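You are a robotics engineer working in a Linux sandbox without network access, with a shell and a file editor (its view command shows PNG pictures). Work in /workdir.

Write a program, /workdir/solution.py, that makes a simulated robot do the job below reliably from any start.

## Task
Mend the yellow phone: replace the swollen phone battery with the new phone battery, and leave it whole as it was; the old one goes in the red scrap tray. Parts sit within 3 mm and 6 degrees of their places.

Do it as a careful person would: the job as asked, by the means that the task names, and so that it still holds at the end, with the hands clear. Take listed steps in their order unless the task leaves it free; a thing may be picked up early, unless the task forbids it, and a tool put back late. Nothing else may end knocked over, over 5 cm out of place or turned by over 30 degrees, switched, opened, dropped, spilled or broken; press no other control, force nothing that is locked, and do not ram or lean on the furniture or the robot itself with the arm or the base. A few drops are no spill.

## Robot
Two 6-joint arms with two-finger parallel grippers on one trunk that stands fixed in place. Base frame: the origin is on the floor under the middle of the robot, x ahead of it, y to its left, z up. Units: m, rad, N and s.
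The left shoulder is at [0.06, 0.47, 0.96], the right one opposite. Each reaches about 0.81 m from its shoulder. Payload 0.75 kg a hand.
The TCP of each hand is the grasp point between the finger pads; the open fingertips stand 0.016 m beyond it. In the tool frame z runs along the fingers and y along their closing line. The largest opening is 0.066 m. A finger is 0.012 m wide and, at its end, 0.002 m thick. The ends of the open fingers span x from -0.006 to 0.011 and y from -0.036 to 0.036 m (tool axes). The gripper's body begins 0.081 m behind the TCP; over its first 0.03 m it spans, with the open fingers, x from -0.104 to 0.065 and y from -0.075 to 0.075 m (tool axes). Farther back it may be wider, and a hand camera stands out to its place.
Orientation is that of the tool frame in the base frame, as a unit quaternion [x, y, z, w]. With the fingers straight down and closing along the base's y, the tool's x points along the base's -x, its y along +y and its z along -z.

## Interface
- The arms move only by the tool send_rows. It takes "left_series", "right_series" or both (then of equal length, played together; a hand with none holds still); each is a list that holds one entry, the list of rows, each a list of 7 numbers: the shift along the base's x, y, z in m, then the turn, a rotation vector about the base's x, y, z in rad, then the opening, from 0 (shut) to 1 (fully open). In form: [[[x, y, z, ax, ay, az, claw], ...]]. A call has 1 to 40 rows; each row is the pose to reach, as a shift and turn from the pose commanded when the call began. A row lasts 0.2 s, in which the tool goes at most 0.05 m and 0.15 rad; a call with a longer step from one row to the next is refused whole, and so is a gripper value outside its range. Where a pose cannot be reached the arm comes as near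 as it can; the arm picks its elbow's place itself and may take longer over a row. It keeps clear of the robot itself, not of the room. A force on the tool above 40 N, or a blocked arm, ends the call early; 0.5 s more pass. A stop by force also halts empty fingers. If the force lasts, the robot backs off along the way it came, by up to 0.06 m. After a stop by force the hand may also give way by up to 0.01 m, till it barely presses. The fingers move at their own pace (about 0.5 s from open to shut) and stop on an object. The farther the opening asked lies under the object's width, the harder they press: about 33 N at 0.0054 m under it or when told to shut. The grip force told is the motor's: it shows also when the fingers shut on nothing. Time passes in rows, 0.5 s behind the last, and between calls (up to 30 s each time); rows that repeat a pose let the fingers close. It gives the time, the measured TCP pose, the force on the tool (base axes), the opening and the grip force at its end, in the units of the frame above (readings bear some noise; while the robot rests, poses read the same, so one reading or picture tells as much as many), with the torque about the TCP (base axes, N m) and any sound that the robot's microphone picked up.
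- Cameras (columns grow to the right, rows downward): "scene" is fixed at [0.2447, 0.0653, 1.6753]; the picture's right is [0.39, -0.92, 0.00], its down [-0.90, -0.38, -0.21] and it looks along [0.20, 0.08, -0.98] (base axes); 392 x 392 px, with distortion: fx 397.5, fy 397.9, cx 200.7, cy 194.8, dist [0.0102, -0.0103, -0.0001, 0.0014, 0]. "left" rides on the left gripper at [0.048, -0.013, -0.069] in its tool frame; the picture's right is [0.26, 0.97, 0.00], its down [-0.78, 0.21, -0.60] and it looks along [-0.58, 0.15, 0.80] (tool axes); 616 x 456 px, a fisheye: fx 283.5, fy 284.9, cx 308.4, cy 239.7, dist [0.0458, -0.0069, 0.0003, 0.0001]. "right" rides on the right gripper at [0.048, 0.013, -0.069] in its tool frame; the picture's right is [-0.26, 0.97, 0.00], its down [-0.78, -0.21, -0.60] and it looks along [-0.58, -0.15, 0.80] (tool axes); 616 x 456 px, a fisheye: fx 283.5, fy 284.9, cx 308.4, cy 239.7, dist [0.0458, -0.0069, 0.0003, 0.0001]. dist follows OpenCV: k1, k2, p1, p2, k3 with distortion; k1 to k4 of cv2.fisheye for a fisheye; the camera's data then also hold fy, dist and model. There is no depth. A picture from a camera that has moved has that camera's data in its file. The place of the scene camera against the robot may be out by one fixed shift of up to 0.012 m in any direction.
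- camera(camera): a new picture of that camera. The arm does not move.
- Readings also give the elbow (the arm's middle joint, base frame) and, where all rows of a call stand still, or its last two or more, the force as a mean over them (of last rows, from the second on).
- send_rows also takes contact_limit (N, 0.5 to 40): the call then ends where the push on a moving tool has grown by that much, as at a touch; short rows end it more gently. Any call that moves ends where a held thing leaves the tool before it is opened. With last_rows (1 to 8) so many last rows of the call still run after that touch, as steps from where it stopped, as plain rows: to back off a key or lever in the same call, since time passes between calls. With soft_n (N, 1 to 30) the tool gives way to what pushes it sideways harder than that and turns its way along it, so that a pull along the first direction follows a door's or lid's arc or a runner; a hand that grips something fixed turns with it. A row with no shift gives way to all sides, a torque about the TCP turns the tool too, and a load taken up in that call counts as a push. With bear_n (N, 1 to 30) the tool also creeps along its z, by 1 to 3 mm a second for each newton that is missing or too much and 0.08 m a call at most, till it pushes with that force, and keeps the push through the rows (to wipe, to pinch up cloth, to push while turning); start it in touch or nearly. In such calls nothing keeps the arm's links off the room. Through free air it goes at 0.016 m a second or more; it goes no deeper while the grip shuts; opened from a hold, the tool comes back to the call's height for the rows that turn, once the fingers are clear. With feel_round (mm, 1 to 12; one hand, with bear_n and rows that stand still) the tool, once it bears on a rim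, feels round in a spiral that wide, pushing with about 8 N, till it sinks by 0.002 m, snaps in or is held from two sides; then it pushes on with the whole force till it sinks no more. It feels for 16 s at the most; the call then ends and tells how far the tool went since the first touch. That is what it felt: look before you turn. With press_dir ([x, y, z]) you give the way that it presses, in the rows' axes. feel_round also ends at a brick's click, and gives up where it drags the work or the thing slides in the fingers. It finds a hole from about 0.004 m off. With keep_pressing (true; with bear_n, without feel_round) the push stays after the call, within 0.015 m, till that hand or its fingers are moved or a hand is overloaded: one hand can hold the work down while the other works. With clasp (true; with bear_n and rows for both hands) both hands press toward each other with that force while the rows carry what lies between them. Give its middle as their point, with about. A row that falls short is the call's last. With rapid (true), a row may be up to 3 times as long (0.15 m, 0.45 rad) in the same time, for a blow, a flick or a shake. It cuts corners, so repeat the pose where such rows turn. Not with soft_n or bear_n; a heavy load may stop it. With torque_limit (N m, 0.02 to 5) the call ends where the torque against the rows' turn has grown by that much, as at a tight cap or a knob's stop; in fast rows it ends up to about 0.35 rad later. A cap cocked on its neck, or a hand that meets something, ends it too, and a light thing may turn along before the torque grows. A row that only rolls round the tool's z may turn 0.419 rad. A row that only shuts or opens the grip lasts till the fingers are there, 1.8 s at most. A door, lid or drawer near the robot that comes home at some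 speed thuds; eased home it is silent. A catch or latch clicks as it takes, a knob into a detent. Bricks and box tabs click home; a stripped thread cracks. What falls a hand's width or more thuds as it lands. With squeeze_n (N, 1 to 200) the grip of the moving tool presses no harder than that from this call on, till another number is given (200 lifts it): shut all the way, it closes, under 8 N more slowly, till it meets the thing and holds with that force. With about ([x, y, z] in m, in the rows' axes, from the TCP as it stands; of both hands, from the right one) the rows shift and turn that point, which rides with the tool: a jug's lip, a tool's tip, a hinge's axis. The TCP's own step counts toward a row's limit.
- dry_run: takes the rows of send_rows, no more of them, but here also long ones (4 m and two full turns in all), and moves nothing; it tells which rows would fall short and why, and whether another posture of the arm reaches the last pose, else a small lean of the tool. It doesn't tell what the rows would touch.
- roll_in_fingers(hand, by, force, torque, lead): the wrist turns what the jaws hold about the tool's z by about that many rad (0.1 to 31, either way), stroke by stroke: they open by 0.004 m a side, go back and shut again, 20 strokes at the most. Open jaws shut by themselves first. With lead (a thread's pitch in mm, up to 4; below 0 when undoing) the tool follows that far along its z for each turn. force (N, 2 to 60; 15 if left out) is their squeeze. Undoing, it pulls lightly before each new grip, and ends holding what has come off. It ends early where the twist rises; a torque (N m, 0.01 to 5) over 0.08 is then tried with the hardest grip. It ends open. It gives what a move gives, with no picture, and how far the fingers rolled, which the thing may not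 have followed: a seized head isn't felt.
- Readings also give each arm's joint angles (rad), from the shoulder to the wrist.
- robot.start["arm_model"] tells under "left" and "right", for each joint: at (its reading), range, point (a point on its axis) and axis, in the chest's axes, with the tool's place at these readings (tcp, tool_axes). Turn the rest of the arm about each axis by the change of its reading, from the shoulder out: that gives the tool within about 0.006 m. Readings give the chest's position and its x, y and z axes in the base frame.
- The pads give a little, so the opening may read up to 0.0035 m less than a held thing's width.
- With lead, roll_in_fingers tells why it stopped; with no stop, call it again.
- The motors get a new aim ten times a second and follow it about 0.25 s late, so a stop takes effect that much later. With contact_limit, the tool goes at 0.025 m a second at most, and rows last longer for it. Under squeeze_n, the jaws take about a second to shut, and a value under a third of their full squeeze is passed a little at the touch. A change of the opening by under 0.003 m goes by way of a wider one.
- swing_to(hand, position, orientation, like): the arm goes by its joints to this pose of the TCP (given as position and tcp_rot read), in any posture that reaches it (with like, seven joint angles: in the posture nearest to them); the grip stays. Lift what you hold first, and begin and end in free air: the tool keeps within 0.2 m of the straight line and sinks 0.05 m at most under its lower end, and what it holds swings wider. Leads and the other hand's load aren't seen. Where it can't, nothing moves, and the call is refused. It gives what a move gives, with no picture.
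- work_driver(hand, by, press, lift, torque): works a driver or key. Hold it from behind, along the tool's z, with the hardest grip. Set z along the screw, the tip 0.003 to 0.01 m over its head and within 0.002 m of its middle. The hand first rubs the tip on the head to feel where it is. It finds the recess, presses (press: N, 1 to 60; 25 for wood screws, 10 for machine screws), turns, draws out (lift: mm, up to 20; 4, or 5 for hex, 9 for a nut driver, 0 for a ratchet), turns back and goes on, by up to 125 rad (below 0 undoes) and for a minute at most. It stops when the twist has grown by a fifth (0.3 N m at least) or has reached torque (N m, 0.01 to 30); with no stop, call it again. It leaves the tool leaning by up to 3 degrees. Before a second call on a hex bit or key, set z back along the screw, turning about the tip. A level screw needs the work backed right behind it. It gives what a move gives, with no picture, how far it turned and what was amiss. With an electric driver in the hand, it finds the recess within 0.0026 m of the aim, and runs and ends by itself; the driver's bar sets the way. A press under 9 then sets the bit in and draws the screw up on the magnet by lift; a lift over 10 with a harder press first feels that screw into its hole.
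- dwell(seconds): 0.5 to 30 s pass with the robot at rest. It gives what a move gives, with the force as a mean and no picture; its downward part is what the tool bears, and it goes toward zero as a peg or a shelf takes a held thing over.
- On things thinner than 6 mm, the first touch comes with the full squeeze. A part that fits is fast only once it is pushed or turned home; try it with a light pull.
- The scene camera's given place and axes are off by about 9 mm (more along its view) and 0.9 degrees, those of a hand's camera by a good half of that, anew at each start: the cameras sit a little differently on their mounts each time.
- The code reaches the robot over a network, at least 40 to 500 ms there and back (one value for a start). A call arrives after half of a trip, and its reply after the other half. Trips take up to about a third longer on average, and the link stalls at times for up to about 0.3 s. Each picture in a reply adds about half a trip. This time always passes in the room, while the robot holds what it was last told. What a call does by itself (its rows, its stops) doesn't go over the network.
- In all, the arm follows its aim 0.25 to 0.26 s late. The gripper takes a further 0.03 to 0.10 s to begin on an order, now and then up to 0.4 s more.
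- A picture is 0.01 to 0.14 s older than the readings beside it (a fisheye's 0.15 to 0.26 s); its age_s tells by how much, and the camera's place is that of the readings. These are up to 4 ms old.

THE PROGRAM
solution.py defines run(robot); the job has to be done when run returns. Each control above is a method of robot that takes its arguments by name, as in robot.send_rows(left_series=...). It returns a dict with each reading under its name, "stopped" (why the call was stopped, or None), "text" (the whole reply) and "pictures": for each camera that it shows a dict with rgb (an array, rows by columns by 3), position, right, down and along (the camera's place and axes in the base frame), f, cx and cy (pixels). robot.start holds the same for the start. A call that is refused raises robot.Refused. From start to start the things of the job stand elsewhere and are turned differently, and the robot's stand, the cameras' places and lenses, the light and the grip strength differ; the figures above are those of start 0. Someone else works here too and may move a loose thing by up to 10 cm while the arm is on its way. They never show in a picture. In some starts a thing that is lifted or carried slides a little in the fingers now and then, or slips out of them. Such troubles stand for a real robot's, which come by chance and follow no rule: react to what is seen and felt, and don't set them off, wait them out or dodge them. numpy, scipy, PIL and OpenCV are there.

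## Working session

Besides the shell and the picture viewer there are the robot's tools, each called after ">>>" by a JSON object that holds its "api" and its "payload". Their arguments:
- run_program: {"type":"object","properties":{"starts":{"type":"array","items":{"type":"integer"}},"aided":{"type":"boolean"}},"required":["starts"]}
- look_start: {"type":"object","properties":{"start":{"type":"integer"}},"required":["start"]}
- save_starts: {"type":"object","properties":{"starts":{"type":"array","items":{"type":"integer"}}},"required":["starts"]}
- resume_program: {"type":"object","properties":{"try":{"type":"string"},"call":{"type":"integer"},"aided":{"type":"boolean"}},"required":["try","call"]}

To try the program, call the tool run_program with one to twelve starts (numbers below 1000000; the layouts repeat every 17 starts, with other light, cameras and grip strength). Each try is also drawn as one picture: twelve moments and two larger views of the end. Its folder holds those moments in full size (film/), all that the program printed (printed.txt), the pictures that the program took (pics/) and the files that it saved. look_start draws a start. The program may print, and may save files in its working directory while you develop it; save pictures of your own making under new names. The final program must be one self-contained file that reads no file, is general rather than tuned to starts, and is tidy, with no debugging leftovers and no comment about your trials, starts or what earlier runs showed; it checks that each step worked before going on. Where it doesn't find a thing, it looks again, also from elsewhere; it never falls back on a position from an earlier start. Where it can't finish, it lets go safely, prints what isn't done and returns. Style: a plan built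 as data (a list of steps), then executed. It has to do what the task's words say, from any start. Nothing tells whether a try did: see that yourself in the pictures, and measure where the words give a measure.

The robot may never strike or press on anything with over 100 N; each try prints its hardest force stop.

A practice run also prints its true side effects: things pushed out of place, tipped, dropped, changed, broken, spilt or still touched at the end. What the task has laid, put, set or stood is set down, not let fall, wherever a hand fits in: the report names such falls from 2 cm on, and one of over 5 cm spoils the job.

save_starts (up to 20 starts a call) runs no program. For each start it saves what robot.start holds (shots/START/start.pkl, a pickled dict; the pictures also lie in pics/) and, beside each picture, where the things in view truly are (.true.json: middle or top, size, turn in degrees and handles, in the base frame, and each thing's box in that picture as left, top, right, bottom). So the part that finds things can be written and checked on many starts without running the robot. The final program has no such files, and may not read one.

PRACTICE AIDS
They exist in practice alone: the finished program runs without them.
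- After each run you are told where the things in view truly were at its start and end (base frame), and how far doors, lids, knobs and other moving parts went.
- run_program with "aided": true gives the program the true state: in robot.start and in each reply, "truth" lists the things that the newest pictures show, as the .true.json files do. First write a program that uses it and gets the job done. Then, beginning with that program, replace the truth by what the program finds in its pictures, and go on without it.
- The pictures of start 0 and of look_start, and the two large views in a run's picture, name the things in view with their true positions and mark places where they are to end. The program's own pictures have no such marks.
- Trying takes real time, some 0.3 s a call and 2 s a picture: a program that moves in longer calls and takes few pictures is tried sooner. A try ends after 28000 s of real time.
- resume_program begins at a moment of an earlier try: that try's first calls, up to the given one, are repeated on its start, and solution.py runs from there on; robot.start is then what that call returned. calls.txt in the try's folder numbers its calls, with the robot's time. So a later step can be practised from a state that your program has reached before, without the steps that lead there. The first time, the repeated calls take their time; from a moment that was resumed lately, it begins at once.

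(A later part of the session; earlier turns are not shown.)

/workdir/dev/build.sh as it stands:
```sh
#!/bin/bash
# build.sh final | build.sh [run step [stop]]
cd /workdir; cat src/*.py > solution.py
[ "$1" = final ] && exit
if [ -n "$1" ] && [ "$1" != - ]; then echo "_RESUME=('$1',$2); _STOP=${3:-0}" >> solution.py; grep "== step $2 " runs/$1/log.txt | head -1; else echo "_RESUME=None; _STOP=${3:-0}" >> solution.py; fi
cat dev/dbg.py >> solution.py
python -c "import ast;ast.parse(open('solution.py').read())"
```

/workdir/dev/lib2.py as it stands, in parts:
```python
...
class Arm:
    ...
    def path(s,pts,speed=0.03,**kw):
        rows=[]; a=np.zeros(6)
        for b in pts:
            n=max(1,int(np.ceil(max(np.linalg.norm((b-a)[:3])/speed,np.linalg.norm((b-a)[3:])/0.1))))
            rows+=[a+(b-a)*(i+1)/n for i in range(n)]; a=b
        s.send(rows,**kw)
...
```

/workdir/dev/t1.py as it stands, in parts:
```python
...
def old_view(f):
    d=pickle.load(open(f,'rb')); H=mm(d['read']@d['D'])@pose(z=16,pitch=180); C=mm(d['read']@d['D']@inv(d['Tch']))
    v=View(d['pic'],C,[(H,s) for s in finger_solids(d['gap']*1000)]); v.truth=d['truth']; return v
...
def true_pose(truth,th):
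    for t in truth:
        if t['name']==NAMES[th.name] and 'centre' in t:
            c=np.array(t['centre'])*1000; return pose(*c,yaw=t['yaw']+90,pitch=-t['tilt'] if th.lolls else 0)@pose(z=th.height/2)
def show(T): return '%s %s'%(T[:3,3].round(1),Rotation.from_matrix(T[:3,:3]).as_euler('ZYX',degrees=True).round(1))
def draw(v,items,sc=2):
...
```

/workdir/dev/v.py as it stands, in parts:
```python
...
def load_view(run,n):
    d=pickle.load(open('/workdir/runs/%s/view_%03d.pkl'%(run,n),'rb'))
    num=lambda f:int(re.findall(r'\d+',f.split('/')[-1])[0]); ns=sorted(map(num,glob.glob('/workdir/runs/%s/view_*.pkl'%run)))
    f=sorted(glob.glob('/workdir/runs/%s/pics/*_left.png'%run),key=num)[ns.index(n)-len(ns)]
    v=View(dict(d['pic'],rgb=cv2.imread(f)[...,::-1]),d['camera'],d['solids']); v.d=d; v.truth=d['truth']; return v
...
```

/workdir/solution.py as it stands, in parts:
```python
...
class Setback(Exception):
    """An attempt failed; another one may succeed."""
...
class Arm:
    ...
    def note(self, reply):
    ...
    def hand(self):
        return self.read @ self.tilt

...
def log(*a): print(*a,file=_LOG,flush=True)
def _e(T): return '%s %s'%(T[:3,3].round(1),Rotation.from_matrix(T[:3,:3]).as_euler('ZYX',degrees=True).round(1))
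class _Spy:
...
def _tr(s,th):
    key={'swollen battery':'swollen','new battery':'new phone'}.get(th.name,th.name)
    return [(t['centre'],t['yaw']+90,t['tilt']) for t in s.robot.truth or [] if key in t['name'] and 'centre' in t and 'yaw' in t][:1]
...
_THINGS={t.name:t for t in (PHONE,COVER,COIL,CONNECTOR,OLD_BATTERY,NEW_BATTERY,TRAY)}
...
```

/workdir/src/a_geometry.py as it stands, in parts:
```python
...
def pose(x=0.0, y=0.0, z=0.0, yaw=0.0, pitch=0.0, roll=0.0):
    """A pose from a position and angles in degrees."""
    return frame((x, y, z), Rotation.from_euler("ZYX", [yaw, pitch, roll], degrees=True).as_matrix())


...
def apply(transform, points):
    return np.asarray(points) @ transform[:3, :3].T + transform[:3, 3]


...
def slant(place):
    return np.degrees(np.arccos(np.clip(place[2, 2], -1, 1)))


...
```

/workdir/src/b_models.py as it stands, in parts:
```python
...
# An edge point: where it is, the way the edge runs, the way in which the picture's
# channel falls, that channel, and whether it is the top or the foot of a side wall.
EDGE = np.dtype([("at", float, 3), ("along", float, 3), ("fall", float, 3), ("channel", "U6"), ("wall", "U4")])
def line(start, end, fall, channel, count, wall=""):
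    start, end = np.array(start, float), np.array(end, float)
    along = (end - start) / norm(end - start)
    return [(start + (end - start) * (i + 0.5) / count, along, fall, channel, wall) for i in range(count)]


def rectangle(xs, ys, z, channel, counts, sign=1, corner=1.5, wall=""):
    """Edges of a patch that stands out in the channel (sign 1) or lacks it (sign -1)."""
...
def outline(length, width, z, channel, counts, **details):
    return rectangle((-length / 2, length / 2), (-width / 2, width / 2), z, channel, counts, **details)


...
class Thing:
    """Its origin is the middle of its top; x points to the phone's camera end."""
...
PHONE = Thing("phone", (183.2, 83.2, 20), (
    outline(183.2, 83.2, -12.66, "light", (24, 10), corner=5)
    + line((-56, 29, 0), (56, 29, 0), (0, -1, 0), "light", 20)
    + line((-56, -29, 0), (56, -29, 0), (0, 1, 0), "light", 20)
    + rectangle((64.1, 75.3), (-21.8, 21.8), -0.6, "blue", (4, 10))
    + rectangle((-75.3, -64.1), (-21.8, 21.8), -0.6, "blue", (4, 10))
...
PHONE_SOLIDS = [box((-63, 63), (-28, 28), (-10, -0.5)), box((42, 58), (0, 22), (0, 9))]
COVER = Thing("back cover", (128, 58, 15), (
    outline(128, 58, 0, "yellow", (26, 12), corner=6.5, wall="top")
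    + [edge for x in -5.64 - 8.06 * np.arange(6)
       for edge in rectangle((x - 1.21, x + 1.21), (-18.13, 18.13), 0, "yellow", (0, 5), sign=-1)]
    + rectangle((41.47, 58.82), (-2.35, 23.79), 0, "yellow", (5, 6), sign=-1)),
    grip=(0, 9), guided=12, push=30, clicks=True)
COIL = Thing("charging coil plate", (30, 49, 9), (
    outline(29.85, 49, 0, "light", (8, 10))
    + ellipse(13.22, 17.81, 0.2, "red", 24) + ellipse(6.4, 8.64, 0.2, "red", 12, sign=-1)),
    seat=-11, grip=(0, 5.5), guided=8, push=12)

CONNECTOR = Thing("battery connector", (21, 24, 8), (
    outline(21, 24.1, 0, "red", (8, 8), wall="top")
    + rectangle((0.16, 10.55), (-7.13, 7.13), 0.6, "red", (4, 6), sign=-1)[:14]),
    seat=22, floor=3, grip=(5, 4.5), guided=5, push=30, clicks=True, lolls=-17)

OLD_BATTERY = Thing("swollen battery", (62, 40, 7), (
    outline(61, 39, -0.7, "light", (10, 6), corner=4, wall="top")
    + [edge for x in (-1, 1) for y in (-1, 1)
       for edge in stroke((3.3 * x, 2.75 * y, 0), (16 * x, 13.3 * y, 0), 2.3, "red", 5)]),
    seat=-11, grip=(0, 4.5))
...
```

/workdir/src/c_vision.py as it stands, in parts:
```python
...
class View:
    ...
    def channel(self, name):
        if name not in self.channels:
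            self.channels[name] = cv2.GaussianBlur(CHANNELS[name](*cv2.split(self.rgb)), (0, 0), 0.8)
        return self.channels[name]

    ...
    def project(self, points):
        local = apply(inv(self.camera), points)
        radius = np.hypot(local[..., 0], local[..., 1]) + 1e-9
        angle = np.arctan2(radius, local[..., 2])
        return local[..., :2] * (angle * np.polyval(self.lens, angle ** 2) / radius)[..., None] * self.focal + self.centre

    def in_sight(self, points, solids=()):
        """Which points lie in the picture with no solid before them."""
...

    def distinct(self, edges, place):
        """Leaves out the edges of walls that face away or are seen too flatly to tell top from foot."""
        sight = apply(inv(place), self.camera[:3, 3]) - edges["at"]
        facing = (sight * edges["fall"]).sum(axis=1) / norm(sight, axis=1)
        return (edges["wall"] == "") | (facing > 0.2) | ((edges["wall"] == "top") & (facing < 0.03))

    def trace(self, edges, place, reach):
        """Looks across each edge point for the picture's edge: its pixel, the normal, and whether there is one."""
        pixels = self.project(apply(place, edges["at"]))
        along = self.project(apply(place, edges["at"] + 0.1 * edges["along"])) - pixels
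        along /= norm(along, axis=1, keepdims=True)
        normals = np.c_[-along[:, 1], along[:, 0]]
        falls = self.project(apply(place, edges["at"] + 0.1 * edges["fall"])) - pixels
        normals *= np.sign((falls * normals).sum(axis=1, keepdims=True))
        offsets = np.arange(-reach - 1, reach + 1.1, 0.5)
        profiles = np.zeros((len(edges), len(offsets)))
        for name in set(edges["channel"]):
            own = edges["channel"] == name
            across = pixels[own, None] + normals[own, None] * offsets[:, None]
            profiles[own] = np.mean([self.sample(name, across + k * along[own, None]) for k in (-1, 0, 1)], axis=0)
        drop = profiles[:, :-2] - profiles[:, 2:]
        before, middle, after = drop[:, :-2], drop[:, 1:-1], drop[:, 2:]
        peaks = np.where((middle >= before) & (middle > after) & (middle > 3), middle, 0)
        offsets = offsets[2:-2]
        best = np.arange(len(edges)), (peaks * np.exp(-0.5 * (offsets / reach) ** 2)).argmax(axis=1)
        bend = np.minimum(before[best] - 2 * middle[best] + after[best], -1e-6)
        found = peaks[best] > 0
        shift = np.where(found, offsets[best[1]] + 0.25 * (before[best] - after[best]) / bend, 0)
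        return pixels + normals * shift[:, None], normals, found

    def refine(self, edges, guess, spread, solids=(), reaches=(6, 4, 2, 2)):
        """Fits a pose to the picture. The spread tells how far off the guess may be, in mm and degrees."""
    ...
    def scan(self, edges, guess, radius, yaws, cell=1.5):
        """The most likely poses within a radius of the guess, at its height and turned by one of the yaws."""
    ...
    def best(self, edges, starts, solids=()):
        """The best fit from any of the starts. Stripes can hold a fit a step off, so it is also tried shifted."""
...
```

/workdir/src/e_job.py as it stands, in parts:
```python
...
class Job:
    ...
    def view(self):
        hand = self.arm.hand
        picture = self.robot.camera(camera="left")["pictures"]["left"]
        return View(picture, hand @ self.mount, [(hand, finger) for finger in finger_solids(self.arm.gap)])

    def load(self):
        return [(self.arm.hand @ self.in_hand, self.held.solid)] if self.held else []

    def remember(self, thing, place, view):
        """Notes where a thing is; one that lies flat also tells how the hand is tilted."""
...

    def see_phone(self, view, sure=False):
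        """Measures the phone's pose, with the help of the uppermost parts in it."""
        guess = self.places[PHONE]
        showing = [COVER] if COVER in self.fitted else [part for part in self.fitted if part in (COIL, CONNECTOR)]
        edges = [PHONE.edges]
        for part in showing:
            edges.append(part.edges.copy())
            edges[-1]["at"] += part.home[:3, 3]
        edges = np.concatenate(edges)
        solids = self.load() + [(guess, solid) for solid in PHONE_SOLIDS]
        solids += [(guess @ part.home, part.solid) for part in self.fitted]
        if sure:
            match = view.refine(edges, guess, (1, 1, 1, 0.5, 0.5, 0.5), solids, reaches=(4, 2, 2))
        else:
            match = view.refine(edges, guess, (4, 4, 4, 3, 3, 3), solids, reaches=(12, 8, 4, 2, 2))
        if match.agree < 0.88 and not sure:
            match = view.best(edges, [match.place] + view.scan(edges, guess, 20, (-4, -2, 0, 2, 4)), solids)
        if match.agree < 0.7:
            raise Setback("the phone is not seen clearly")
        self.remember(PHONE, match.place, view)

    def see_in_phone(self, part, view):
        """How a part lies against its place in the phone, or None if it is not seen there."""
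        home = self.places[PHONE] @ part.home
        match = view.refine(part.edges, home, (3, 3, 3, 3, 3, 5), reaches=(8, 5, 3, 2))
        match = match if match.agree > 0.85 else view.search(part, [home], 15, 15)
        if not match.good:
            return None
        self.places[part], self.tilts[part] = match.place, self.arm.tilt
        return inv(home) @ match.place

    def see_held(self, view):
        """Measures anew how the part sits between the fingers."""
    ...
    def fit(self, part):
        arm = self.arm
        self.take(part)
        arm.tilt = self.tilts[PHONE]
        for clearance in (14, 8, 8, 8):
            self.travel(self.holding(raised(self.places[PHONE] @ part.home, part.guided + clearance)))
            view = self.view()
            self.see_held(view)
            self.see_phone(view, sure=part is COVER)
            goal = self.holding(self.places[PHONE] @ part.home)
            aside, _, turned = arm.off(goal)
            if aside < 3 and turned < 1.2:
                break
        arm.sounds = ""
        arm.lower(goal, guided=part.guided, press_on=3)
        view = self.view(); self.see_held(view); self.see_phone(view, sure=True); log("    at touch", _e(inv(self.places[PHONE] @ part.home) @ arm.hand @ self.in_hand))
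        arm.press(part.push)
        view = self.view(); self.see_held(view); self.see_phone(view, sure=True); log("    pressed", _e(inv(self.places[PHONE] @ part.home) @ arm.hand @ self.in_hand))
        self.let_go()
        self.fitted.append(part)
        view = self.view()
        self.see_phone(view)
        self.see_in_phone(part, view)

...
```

View /workdir/w/m.png

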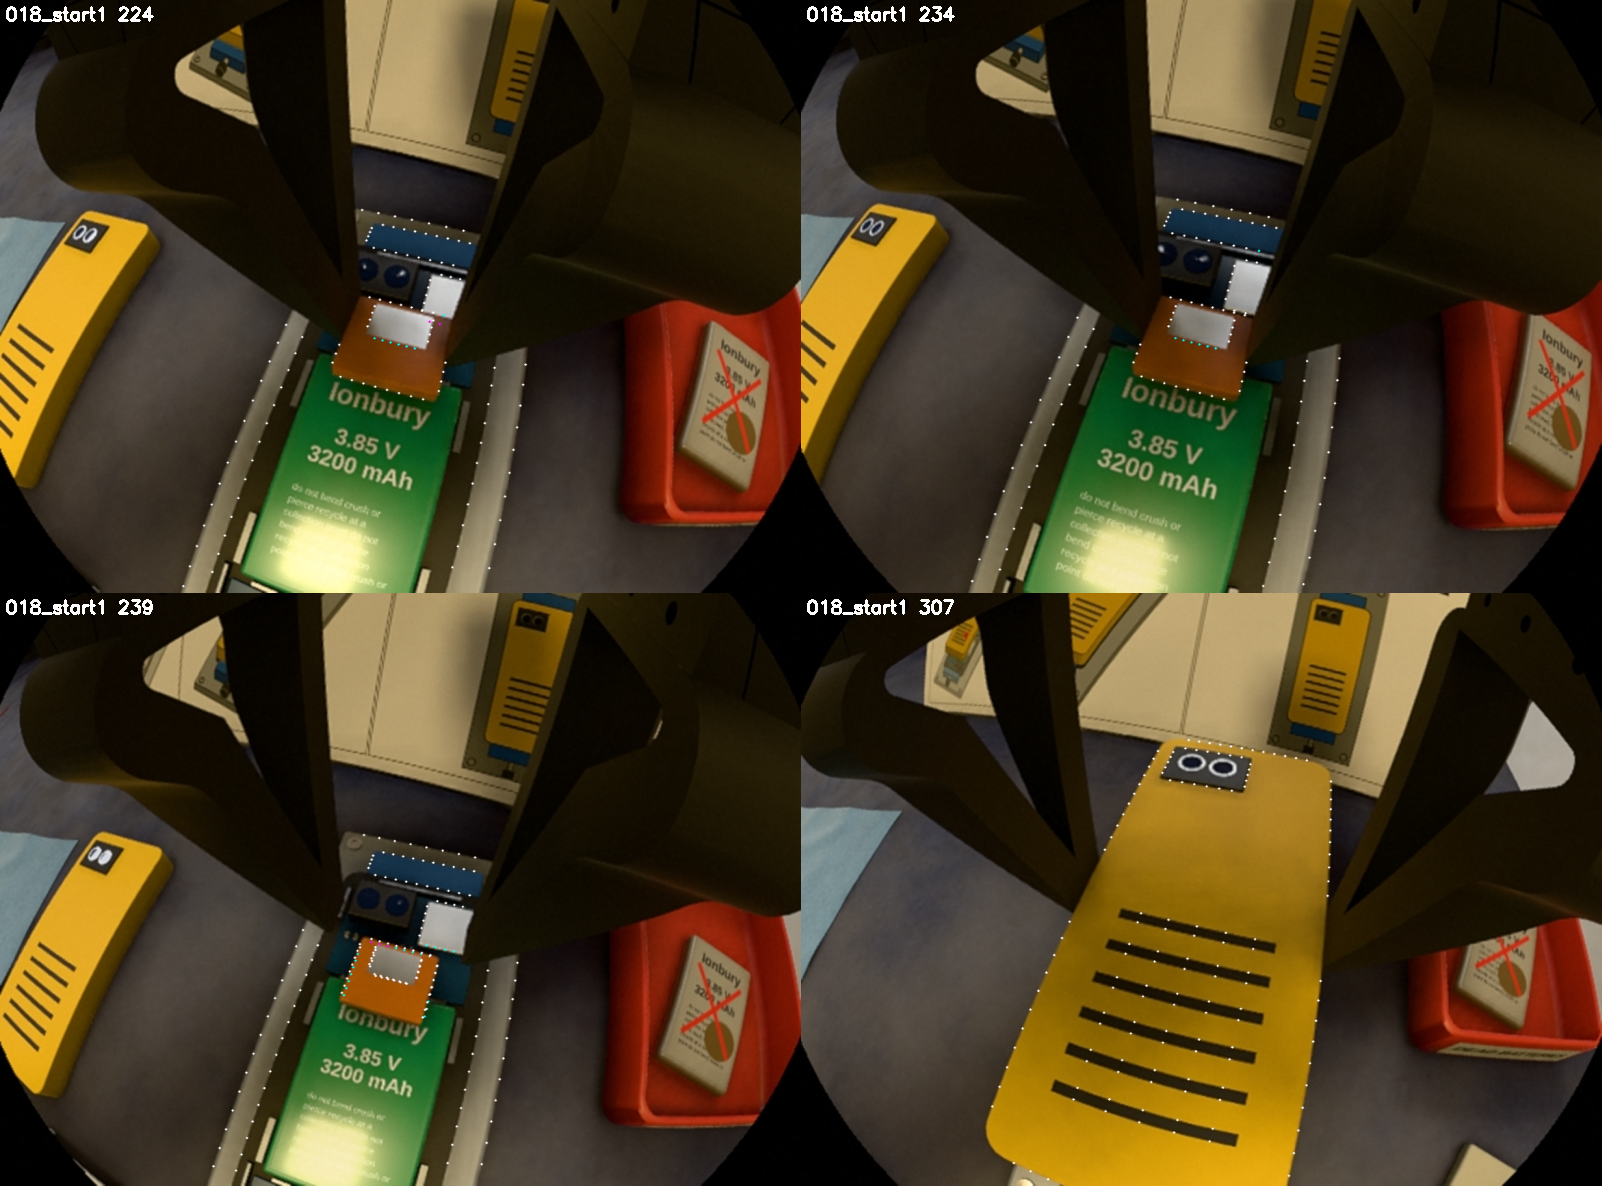

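```bash
cd /workdir; cat > dev/z.py <<'EOF'
# z.py THING half scale run:n ...   zoom on best fit of thing
import sys; sys.path.insert(0,'/workdir/dev')
from v import *
np.set_printoptions(suppress=True)
th=globals()[sys.argv[1]]; half,sc=int(sys.argv[2]),int(sys.argv[3]); ims=[]
for a in sys.argv[4:]:
    r,n=a.split(':'); r=glob.glob('/workdir/runs/%s*'%r)[0].split('/')[-1]; v=load_view(r,int(n)); d=v.d
    T=d['hand']@d['in_hand'] if d['held']==th.name else d['places']['phone']@th.home if th.name in d['fitted'] else d['places'].get(th.name,true_pose(v.truth,th))
    m=v.best(th.edges,[T]); print(a,'%.2f/%.2f'%(m.shown,m.agree))
    im=draw(v,[(th.edges,m.place,[])],sc=sc); c=(np.array([616,456])-v.project(m.place[:3,3]))*sc
    ims.append(cv2.getRectSubPix(np.clip(im*1.3,0,255).astype(np.uint8),(2*half*sc,2*half*sc),tuple(map(float,c))))
cols=min(3,len(ims))
while len(ims)%cols: ims.append(ims[0]*0)
cv2.imwrite('/workdir/w/m.png',np.vstack([np.hstack(ims[i:i+cols]) for i in range(0,len(ims),cols)]))
EOF
python dev/z.py CONNECTOR 62 4 017:85 017:94 018:206 018:234 018:239 018:282
```

```text
017:85 1.00/0.87
017:94 0.89/0.97
018:206 1.00/1.00
018:234 0.80/0.84
018:239 1.00/1.00
018:282 1.00/0.87
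```

View /workdir/w/m.png

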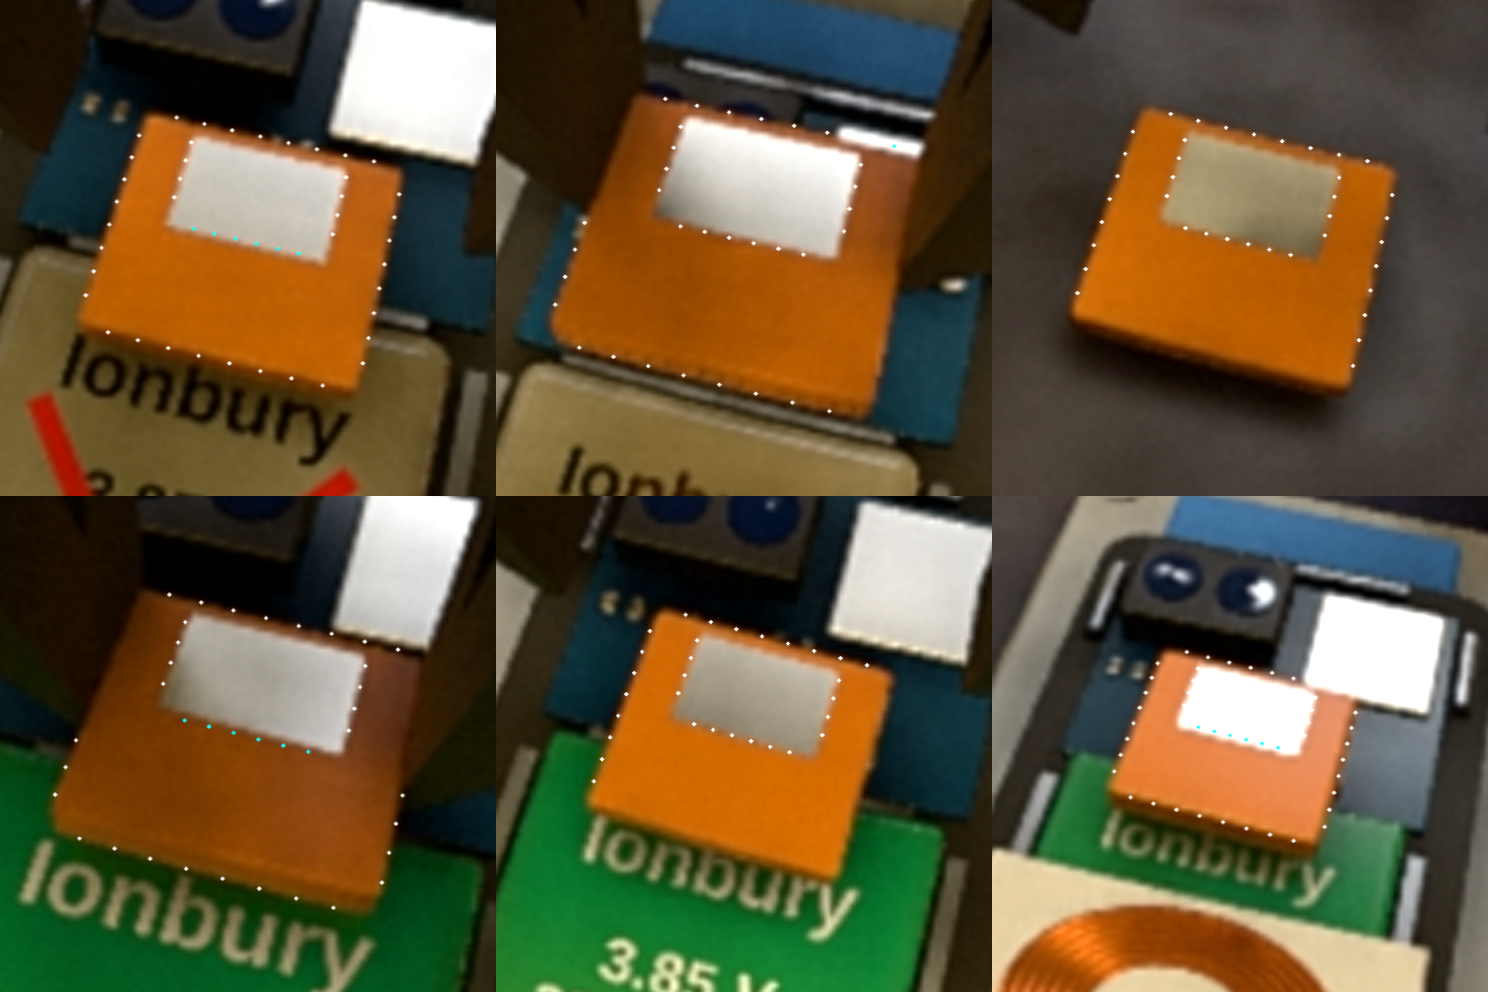

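```bash
cd /workdir; python - <<'EOF'
p='src/c_vision.py'; s=open(p).read()
a=s.index('    def distinct('); b=s.index('    def trace(')
s=s[:a]+'''    def distinct(self, edges, place):
        """Leaves out the edges of side walls that cannot be made out from here."""
        sight = apply(inv(place), self.camera[:3, 3]) - edges["at"]
        facing = (sight * edges["fall"]).sum(axis=1) / norm(sight, axis=1)
        wall = edges["wall"]
        return np.select([wall == "rim", wall == "top", wall == "foot"],
                         [(facing < 0.03) | (facing > 0.2), facing < 0.03, facing > 0.2], True)

'''+s[b:]
open(p,'w').write(s)
p='src/b_models.py'; s=open(p).read()
s=s.replace('wall="top"','wall="rim"')
s=s.replace('''# channel falls, that channel, and whether it is the top or the foot of a side wall.''','''# channel falls, and that channel. At a side wall it is the wall's "foot", its "top"
# (which shows only where the wall faces away) or its "rim" (the wall is darker than the top).''')
open(p,'w').write(s)
EOF
cat > dev/c1.py <<'EOF'
import sys; sys.path.insert(0,'/workdir/dev')
from v import *
from scipy.optimize import least_squares
np.set_printoptions(suppress=True,precision=2,linewidth=200)
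def model(p):
    L,W,t,x0,x1,y,z0,h=p
    return np.array(outline(L,W,z0,'red',(8,8),wall='top')+outline(L,W,z0-t,'red',(8,8),wall='foot')+line((x0,-y+1.5,z0),(x0,y-1.5,z0),(1,0,0),'red',6)+rectangle((x0,x1),(-y,y),z0+h,'red',(4,6),sign=-1)[:8],EDGE)
obs=[]
for n in (48,51,82,85):
    v=load_view('017_start1',n); P=v.d['places']['phone']
    if n==48: P=pose(8)@P
    sol=[(P,s) for s in PHONE_SOLIDS]+[(P@q.home,q.solid) for q in (OLD_BATTERY,CONNECTOR,COIL) if q.name in v.d['fitted']]
    m=v.refine(PHONE.edges,P,(4,4,4,3,3,3),sol,reaches=(12,8,4,2,2)); print(n,m.shown,m.agree,show(m.place)); obs.append((v,m.place@CONNECTOR.home))
for f in sorted(glob.glob('runs/016_start0/look_*.pkl'))+sorted(glob.glob('runs/009_start0/look_*.pkl')):
    v=old_view(f); T=true_pose(v.truth,CONNECTOR)
    if T is None or abs(T[2,3]-791)>1 or true_pose(v.truth,COVER) is not None and abs(true_pose(v.truth,COVER)[1,3]-188)<40: continue
    P=T@inv(CONNECTOR.home); sol=[(P,s) for s in PHONE_SOLIDS]+[(P@q.home,q.solid) for q in (OLD_BATTERY,CONNECTOR)]
    m=v.best(PHONE.edges,[P]+v.scan(PHONE.edges,P,20,(-2,0,2)),sol); print(f[5:],'%.2f %.2f'%(m.shown,m.agree),show(m.place), norm(v.camera[:3,3]-T[:3,3]).round())
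    if m.agree>0.85 and m.shown>0.5 and norm(v.camera[:3,3]-T[:3,3])<170: obs.append((v,m.place@CONNECTOR.home))
p=np.array([21,24.1,2.5,1,10.5,7.1,0,0.6,0])
for it in range(4):
    e=model(p[:8]); data=[]
    for v,T in obs:
        T=T@pose(p[8]); k=v.distinct(e,T)&v.in_sight(apply(T,e['at'])); px,nn,f=v.trace(e[k],T,3); data.append((k,px,nn,f))
    def res(q):
        e=model(q[:8]); return np.concatenate([(((v.project(apply(T@pose(q[8]),e['at'][k]))-px)*nn).sum(1))[f] for (v,T),(k,px,nn,f) in zip(obs,data)]+[[q[6]*3,q[8]*1,(q[7]-0.6)*3]])
    r=least_squares(res,p,loss='soft_l1',f_scale=0.4); p=r.x; print(p,np.std(r.fun))
e=model(p[:8])
for v,T in obs:
    m=v.refine(e,T,(3,3,3,3,3,5)); print('%.2f %.2f'%(m.shown,m.agree),show(inv(T)@m.place))
for r,n in (('017_start1',94),('018_start1',220),('018_start1',230),('018_start1',234)):
    v=load_view(r,n); m=v.refine(e,v.d['hand']@v.d['in_hand'],(3,1.5,2,1.5,3,1.5)); print(n,m.shown,m.agree,show(inv(v.d['hand'])@m.place))
for r,n in (('018_start1',203),('018_start1',206),('018_start1',239),('018_start1',282)):
    v=load_view(r,n); m=v.best(e,[v.d['places'][CONNECTOR.name]]); print(n,m.shown,m.agree,show(m.place),show(inv(v.d['places']['phone']@CONNECTOR.home)@m.place))
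EOF
python dev/c1.py
```

```text
48 0.8967391304347826 0.9575757575757575 [498.  140.6 780.3] [ 0.3 -0.   1.1]
51 0.7771739130434783 0.972027972027972 [497.9 140.  780.1] [ 0.3  0.  -0.1]
82 0.5489130434782609 1.0 [498.4 139.4 780.3] [ 0.1  0.1 -0.3]
85 0.5108695652173914 0.9893617021276596 [498.5 139.7 780.4] [ 0.1 -0.1  0. ]
016_start0/look_01_coil_far.pkl 0.83 0.93 [497.3 186.  780.8] [-1.2  0.2  0.4] 119.0
016_start0/look_02_coil_near.pkl 0.81 0.93 [497.6 185.7 780.8] [-1.2 -0.  -0.1] 111.0
016_start0/look_03_coil_pre.pkl 0.77 0.86 [497.5 185.8 780.8] [-1.  -0.1  0.2] 104.0
016_start0/look_04_coil_shut.pkl 0.70 0.88 [497.7 185.7 780.8] [-1. -0.  0.] 103.0
016_start0/look_05_coil_held.pkl 0.78 0.85 [497.3 185.5 780.7] [-1.2  0.1  0. ] 120.0
016_start0/look_06_coil_down.pkl 0.25 0.63 [497.8 185.3 780.8] [ 0.  -2.3  1.1] 193.0
016_start0/look_07_coil_open.pkl 0.27 0.61 [502.  185.5 781.5] [-0.4 -1.   2.2] 193.0
016_start0/look_08_coil_left.pkl 0.27 0.82 [505.5 183.6 775.4] [ 0.4 -5.4  0.4] 201.0
016_start0/look_09_connector_far.pkl 0.55 1.00 [497.7 187.  781.2] [-1.3  0.1  0. ] 102.0
016_start0/look_10_connector_near.pkl 0.51 0.99 [498.2 186.8 780.7] [-1.4  0.1  0. ] 93.0
016_start0/look_11_connector_pre.pkl 0.49 0.95 [498.1 186.8 780.8] [-1.4 -0.1  0.2] 83.0
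016_start0/look_12_connector_shut.pkl 0.45 0.99 [498.2 186.8 780.8] [-1.4 -0.1  0.2] 83.0
009_start0/look_01_a.pkl 0.26 0.62 [496.7 188.4 778.8] [-1.1 -0.5  2.2] 185.0
009_start0/look_02_down.pkl 0.05 0.60 [495.  188.4 779.3] [-0.6 -0.2 -0.1] 144.0
009_start0/look_03_in.pkl 0.86 0.97 [497.  186.2 780.8] [-1.4  0.2  0.3] 154.0
009_start0/look_04_in.pkl 0.84 1.00 [497.4 186.2 781. ] [-1.4  0.2  0.3] 126.0
009_start0/look_05_in.pkl 0.70 1.00 [497.7 186.6 781.3] [-1.3  0.3  0.4] 98.0
009_start0/look_06_in.pkl 0.84 0.94 [497.4 186.1 781. ] [-1.2  0.2  0.4] 116.0
009_start0/look_07_in.pkl 0.95 0.86 [496.9 185.4 780.8] [-1.   0.2  0.3] 139.0
009_start0/look_08_in.pkl 0.58 0.56 [495.4 182.3 781.1] [-1.1 -3.1 -0.1] 119.0
009_start0/look_09_in.pkl 0.68 0.82 [496.3 182.1 781.2] [-1.1 -3.2 -2.1] 123.0
009_start0/look_10_in.pkl 0.74 0.94 [497.2 185.  780. ] [-1.3 -1.8 -0.6] 112.0
[20.16 24.03  4.51 -0.64 10.02  7.15  0.22  0.44  0.97] 0.5673415452442298
[19.7  24.05  5.05 -0.87  9.87  7.14  0.22  0.43  1.2 ] 0.5758650009081537
[19.67 24.06  5.08 -0.88  9.94  7.14  0.22  0.44  1.21] 0.5881995947225798
[19.67 24.06  5.06 -0.88 10.03  7.14  0.22  0.44  1.21] 0.6097428059994202
1.00 0.93 [ 0.9 -0.1  0.4] [ 0.  -1.4  0. ]
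1.00 0.98 [ 0.9 -0.1  0.3] [-0.4 -1.6 -0.7]
1.00 1.00 [ 0.7 -0.2  0.9] [-0.1  0.3 -0.8]
1.00 1.00 [ 1.2 -0.1 -0. ] [ 0.1  0.1 -0. ]
1.00 0.98 [ 0.8 -0.1  0.3] [-0.3 -1.9 -0.3]
1.00 0.98 [ 1.1 -0.1  0. ] [-0.1 -1.3 -0.1]
1.00 0.98 [ 1.4 -0.1 -0.1] [-0.1 -0.2 -0.3]
1.00 0.96 [ 1.4 -0.1 -0.1] [-0.1 -0.5 -0.3]
1.00 1.00 [ 1.2 -0.1 -0.2] [0.3 0.2 0.3]
1.00 1.00 [ 1.2 -0.  -0.5] [ 0.4 -0.   0.4]
1.00 1.00 [ 1.6 -0.1 -0.2] [-0.1 -1.1  0.5]
1.00 0.83 [ 1.4  0.  -0.1] [ 0.1 -0.5  0.2]
1.00 0.91 [ 1.7  0.  -0.8] [0.2 0.1 0.9]
1.00 0.98 [ 0.9 -0.1  0.2] [ 0.  -1.5 -0.6]
1.00 0.96 [ 1.2 -0.1  0.5] [ 0.4 -0.  -0.2]
1.00 0.83 [ 1.6 -0.7 -0.4] [-0.5  0.3  0.6]
94 0.8260869565217391 0.631578947368421 [-5.7 -0.1  4.6] [-0.1 -0.9  0.1]
220 0.782608695652174 0.8333333333333334 [-4.5 -0.1  6. ] [-0.8 -0.3  1.2]
230 0.782608695652174 0.8333333333333334 [-4.8 -0.2  6.3] [-0.9 -1.6  1.2]
234 0.782608695652174 0.8333333333333334 [-4.8 -0.2  6.3] [-0.9 -1.5  1.1]
203 1.0 1.0 [507.9 218.  767.1] [  0.9 -16.8  -0.5] [-11.7  78.  -24.4] [  0.5 -16.8  -0.5]
206 1.0 1.0 [508.2 218.4 767.3] [  0.5 -16.5  -1. ] [-11.4  78.5 -24.1] [  0.2 -16.5  -1. ]
239 1.0 0.8260869565217391 [521.6 139.7 793.3] [-1.8  1.4 -0.7] [0.5 0.3 1.9] [-1.8  1.4 -0.7]
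282 1.0 0.9736842105263158 [521.5 140.  793.8] [-1.8 -2.  -0.5] [ 1.2 -0.1  2.4] [-2.1 -2.  -0.5]
```

```bash
cd /workdir; cat >> dev/c1.py <<'EOF'
ims=[]; sc=8; half=46
for v,T in [obs[3],obs[10],(load_view('017_start1',94),None),(load_view('018_start1',234),None),(load_view('018_start1',206),0),(load_view('018_start1',239),0)]:
    if T is None: T=v.d['hand']@v.d['in_hand']
    elif T is 0: T=v.d['places'][CONNECTOR.name]
    m=v.best(e,[T]); v.rgb=np.dstack([np.clip(v.channel('red')*2+40,0,255)]*3)
    im=draw(v,[(e,m.place,[])],sc=sc); c=(np.array([616,456])-v.project(m.place[:3,3]))*sc
    ims.append(cv2.resize(cv2.getRectSubPix(im,(2*half*sc,2*half*sc),tuple(map(float,c))),None,fx=.7,fy=.7,interpolation=cv2.INTER_AREA))
cv2.imwrite('/workdir/w/m.png',np.vstack([np.hstack(ims[i:i+3]) for i in range(0,len(ims),3)]))
EOF
python dev/c1.py >/dev/null 2>&1
```

```text
(no output)
```

View /workdir/w/m.png

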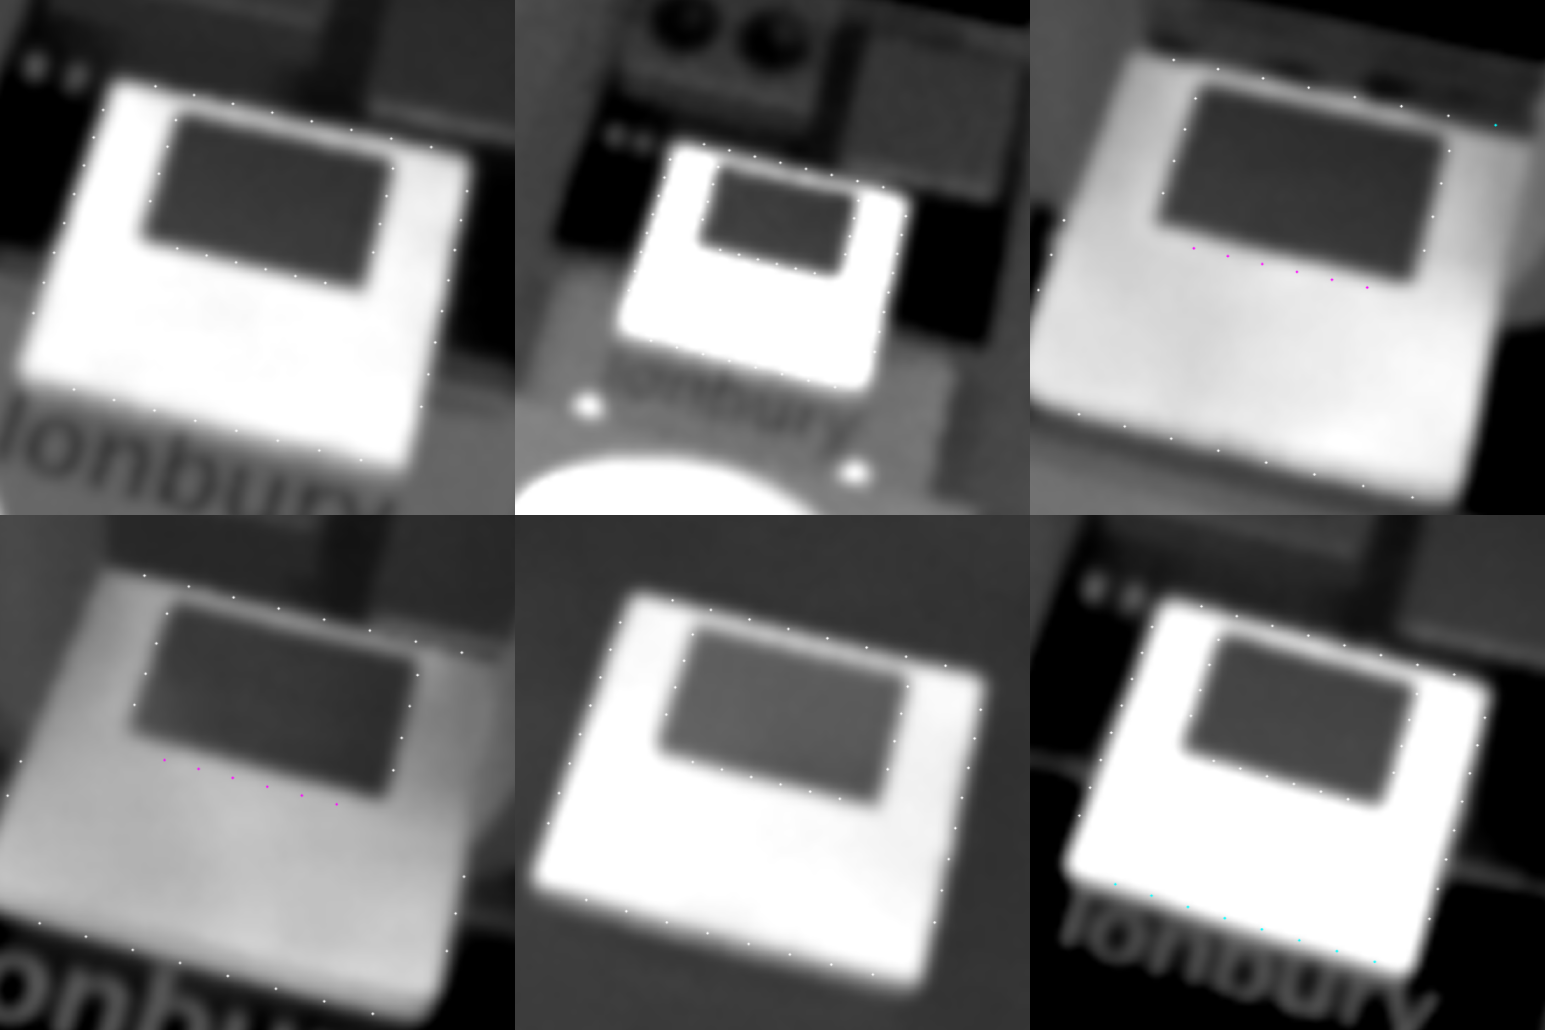

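```bash
cd /workdir; python - <<'EOF'
s=open('dev/c1.py').read()
s=s[:s.index('ims=[]; sc=8')]
a=s.index('def model'); b=s.index('obs=[]')
s=s[:a]+'''def model(p):
    L,W,t,x0,x1,y,z0,h=p
    return np.array(rectangle((-10,L),(-W/2,W/2),z0,'red',(8,0),wall='rim')+line((L,-10.5,z0),(L,10.5,z0),(1,0,0),'red',8,'rim')+line((x0,-y+1.5,z0+h),(x0,y-1.5,z0+h),(1,0,0),'red',8)+rectangle((x0,10.5),(-y,y),z0+h,'red',(5,0),sign=-1),EDGE)
'''+s[b:]
s=s.replace('[21,24.1,2.5,1,10.5,7.1,0,0.6,0]','[11,24.1,2.5,0.2,10.5,7.1,0,0.3,0]').replace('[[q[6]*3,q[8]*1,(q[7]-0.6)*3]]','[[q[6]*3,q[8]*100,(q[7]-0.3)*3,q[2]-2.5,q[4]-10.5]]').replace("m=v.refine(e,T,(3,3,3,3,3,5))","m=v.refine(e,T,(3,3,3,3,1.5,1.5))")
s=s.replace("if m.agree>0.85 and","if m.agree>0.865 and slant(m.place)<1.2 and")
open('dev/c1.py','w').write(s)
EOF
python dev/c1.py | tail -28
```

```text
009_start0/look_08_in.pkl 0.58 0.56 [495.4 182.3 781.1] [-1.1 -3.1 -0.1] 119.0
009_start0/look_09_in.pkl 0.68 0.82 [496.3 182.1 781.2] [-1.1 -3.2 -2.1] 123.0
009_start0/look_10_in.pkl 0.74 0.94 [497.2 185.  780. ] [-1.3 -1.8 -0.6] 112.0
[11.14 24.07  2.5   0.22 10.5   7.17  0.02  0.33 -0.  ] 0.29835650144343945
[11.15 24.07  2.5   0.22 10.5   7.16  0.02  0.33  0.  ] 0.29644865053173075
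[11.15 24.07  2.5   0.22 10.5   7.16  0.02  0.33  0.  ] 0.2963986463774585
[11.15 24.07  2.5   0.22 10.5   7.16  0.02  0.33  0.  ] 0.29639922425432225
1.00 1.00 [-0.1 -0.   0.3] [ 0.1 -0.8  0.3]
1.00 0.98 [ 0.1 -0.  -0.1] [-0.1 -0.7  0.5]
1.00 1.00 [-0.2 -0.1  0.3] [ 0.1 -0.2  0.2]
1.00 1.00 [ 0.1 -0.1 -0.1] [0.2 0.2 0.3]
1.00 1.00 [-0.1 -0.   0.1] [-0.2 -0.8  0.8]
1.00 0.98 [-0.  -0.1  0. ] [-0.1 -0.8  0.4]
1.00 1.00 [ 0.3 -0.  -0.2] [-0.  -0.6  0.7]
1.00 1.00 [ 0.  -0.  -0.2] [0.2 0.3 0.3]
1.00 1.00 [-0.1  0.  -0.3] [0.2 0.3 0.3]
1.00 1.00 [-0.1 -0.1  0.4] [-0.  -0.4 -0.1]
1.00 1.00 [ 0.1  0.  -0. ] [-0.  -0.5 -0.1]
1.00 1.00 [ 0.2  0.  -0.4] [0.1 0.2 0.3]
1.00 0.98 [ 0.1 -0.  -0. ] [ 0.1 -0.7  0.6]
94 0.8095238095238095 0.9705882352941176 [-6.3 -0.   4.2] [0.3 0.8 0.5]
220 0.7619047619047619 0.96875 [-4.8 -0.1  5.7] [-0.   4.7  1.7]
230 0.7619047619047619 0.96875 [-5.  -0.1  6. ] [-0.3  4.3  1.6]
234 0.7619047619047619 0.96875 [-5.  -0.1  6. ] [-0.2  4.5  1.6]
203 1.0 1.0 [506.8 218.  766.8] [  1.  -16.   -0.3] [-12.8  78.1 -24.7] [  0.6 -16.   -0.3]
206 1.0 1.0 [507.2 218.4 766.9] [  0.8 -15.9  -0.7] [-12.4  78.5 -24.5] [  0.4 -15.9  -0.7]
239 1.0 1.0 [520.6 139.8 792.8] [-1.5  1.5  0.7] [-0.5  0.4  1.4] [-1.5  1.5  0.7]
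282 1.0 0.9705882352941176 [521.  140.3 792.9] [-1.8 -2.   0.7] [0.7 0.1 1.5] [-2.1 -2.   0.7]
```

```bash
cd /workdir; python - <<'EOF'
p='src/b_models.py'; s=open(p).read()
a=s.index('CONNECTOR = Thing'); b=s.index('    seat=22')
s=s[:a]+'''CONNECTOR = Thing("battery connector", (21, 24, 8), (
    rectangle((-10, 11.15), (-12.03, 12.03), 0, "red", (8, 0), wall="rim")
    + line((11.15, -10.5, 0), (11.15, 10.5, 0), (1, 0, 0), "red", 8, wall="rim")
    + rectangle((0.22, 10.5), (-7.16, 7.16), 0.33, "red", (5, 0), sign=-1)
    + line((0.22, -5.7, 0.33), (0.22, 5.7, 0.33), (1, 0, 0), "red", 8)),
'''+s[b:]
s=s.replace('wall="rim"','wall="top"')
s=s.replace('''# channel falls, and that channel. At a side wall it is the wall's "foot", its "top"
# (which shows only where the wall faces away) or its "rim" (the wall is darker than the top).''','''# channel falls, that channel, and whether it is the top or the foot of a side wall.''')
open(p,'w').write(s)
p='src/c_vision.py'; s=open(p).read()
a=s.index('    def distinct('); b=s.index('    def trace(')
s=s[:a]+'''    def distinct(self, edges, place):
        """Leaves out the edges of walls that face away or are seen too flatly to tell top from foot."""
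        sight = apply(inv(place), self.camera[:3, 3]) - edges["at"]
        facing = (sight * edges["fall"]).sum(axis=1) / norm(sight, axis=1)
        return (edges["wall"] == "") | (facing > 0.2) | ((edges["wall"] == "top") & (facing < 0.03))

'''+s[b:]
open(p,'w').write(s)
p='src/e_job.py'; s=open(p).read()
a=s.index('    def see_phone('); b=s.index('    def see_in_phone(')
s=s[:a]+'''    def see_phone(self, view):
        """Measures the phone's pose; while the cover is on, that helps."""
        guess, edges = self.places[PHONE], PHONE.edges
        if COVER in self.fitted:
            edges = np.concatenate([COVER.edges, edges])
            edges["at"][:len(COVER.edges)] += COVER.home[:3, 3]
        solids = self.load() + [(guess, solid) for solid in PHONE_SOLIDS]
        solids += [(guess @ part.home, part.solid) for part in self.fitted]
        match = view.refine(edges, guess, (4, 4, 4, 3, 3, 3), solids, reaches=(12, 8, 4, 2, 2))
        if match.agree < 0.85:
            match = view.best(edges, [match.place] + view.scan(edges, guess, 20, (-4, -2, 0, 2, 4)), solids)
        if match.agree < 0.7:
            raise Setback("the phone is not seen clearly")
        self.remember(PHONE, match.place, view)

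'''+s[b:]
s=s.replace("            self.see_phone(view, sure=part is COVER)\n","            if part is not COVER:\n                self.see_phone(view)\n")
s=s.replace("self.see_phone(view, sure=True);","(part is COVER or self.see_phone(view));")
open(p,'w').write(s)
EOF
cat > dev/exp.sh <<'EOF'
#!/bin/bash
# exp.sh RUN STEP VIEW expfile : experiment from the state at a saved view
cd /workdir; dev/build.sh $1 $2 >/dev/null
cat >> solution.py <<EOT
def run(robot):
    np.set_printoptions(suppress=True,linewidth=200)
    spy=_Spy(robot); spy.n=$3; job=Job(spy); d=pickle.load(open('/workdir/runs/$1/view_%03d.pkl'%$3,'rb'))
    job.places={_THINGS[k]:p for k,p in d['places'].items()}; job.held=_THINGS.get(d['held']); job.in_hand=d['in_hand']; job.fitted=[_THINGS[k] for k in d['fitted']]
    job.arm.tilt=inv(job.arm.read)@d['hand']; job.arm.tilt[:3,3]=0
    if job.held: job.arm.opening=0
    def where(tag):
        part=job.held; v=job.view(); job.see_held(v); part is COVER or job.see_phone(v); log('  ',tag,_e(inv(job.places[PHONE]@part.home)@job.arm.hand@job.in_hand),job.arm.force,_tr(job,part))
    try: experiment(job,job.arm,spy,where)
    except Setback: traceback.print_exc(limit=-2,file=_LOG)
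EOT
cat $4 >> solution.py
EOF
chmod +x dev/exp.sh
cat > dev/x1.py <<'EOF'
def experiment(job,arm,robot,where):
    where('start')
    r=robot.send_rows(left_series=[[[0,0,0,0,0,0,0]]*3],bear_n=20,feel_round=3,press_dir=[0,0,-1]); arm.note(r); log(r['t']); where('felt')
    r=robot.send_rows(left_series=[[[0,0,0,0,0,0,0]]*3],bear_n=30,press_dir=[0,0,-1]); arm.note(r); log(r['t']); where('bore')
EOF
dev/exp.sh 018_start1 8 230 dev/x1.py; sed -n '148,151p;228,232p' runs/018_start1/calls.txt | cut -c1-150
```

```text
148 219.7 s send_rows
149 219.7 s camera
150 221.2 s send_rows
151 224.6 s send_rows
228 324.7 s send_rows
229 326.1 s send_rows
230 326.2 s camera
231 328.1 s send_rows
232 329.8 s send_rows
```

>>> {"api": "resume_program", "payload": {"try": "018_start1", "call": 230, "aided": true}}

```text
start 1: the program ran to its end; ended at 345 s after 5 calls; force stops 0; side effects: phone link is still touched; picture: runs/019_start1/film.png
truly, at the start (base frame, m): new phone battery middle [0.403, 0.015, 0.778], turned -116.0 degrees; phone back cover middle [0.495, 0.138, 0.787], turned -90.0 degrees; red scrap tray top [0.545, 0.008, 0.764], turned -90.0 degrees; battery rest middle [0.403, 0.015, 0.767], turned -116.0 degrees; red scrap tray middle [0.545, 0.008, 0.774], turned -90.0 degrees; microfibre cloth middle [0.447, 0.432, 0.761], its own corners [[0.548, 0.352, 0.761], [0.529, 0.528, 0.761], [0.352, 0.51, 0.761], [0.371, 0.334, 0.761]], 100% lying open; phone repair leaflet middle [0.736, 0.227, 0.893], turned -96.0 degrees
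truly, at the end (base frame, m): new phone battery middle [0.484, 0.138, 0.783], turned -90.0 degrees; charging coil plate middle [0.395, 0.237, 0.764], turned -90.0 degrees; battery connector middle [0.518, 0.139, 0.787], turned -93.0 degrees; phone back cover middle [0.488, 0.29, 0.767], turned -90.0 degrees; swollen phone battery middle [0.535, 0.006, 0.767], turned -112.0 degrees; red scrap tray top [0.546, 0.009, 0.764], turned -90.0 degrees; red scrap tray middle [0.546, 0.009, 0.774], turned -90.0 degrees; battery rest middle [0.403, 0.015, 0.767], turned -116.0 degrees; phone repair leaflet middle [0.736, 0.227, 0.893], turned -96.0 degrees; microfibre cloth middle [0.447, 0.432, 0.761], its own corners [[0.548, 0.352, 0.761], [0.529, 0.528, 0.761], [0.352, 0.51, 0.761], [0.371, 0.334, 0.761]], 100% lying open
```

```bash
cd /workdir; cat runs/019_start1/log.txt | cut -c1-400
```

```text
    held@231 [-5.  -0.1  6. ] [-0.3  4.4  1.6] 0.76/0.97
    phone@231 [499.  139.1 780.1] [ 0.1 -0.   0. ] 0.41/1.00 tilt [ 0.2 -0.9  0. ]
   start [ 1.5 -0.9  1.1] [0.3 7.3 1.1] [-4.5  1.9  7.1] [([0.519, 0.137, 0.788], 0.0, 8)]
      !! 232 None ['the left tool went since the first touch: [-0.0015, 0.002, -0.0006]']
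343.4
    held@233 [-5.  -0.1  6.1] [-0.2  5.   1.9] 0.76/1.00
    phone@233 [499.  139.2 780. ] [ 0.1 -0.   0. ] 0.41/0.99 tilt [ 0.1 -0.8  0. ]
   felt [0.1 1.3 0.4] [-3.9  7.4 -1. ] [-9.7 -7.7 10.4] [([0.517, 0.139, 0.788], -4.0, 7)]
344.7
    held@235 [-5.1 -0.2  6.2] [0.2 5.1 2.2] 0.76/1.00
    phone@235 [499.  138.7 780. ] [ 0.2  0.  -0. ] 0.40/0.96 tilt [ 0.2 -0.9  0. ]
   bore [1.3 1.1 0.3] [-3.5  7.3 -0.9] [-15.1  -3.2  23.2] [([0.518, 0.139, 0.787], -3.0, 7)]
```

```bash
cd /workdir; dev/build.sh 018_start1 8
```

```text
== step 8 plug in the battery connector (call 197, t=285)
```

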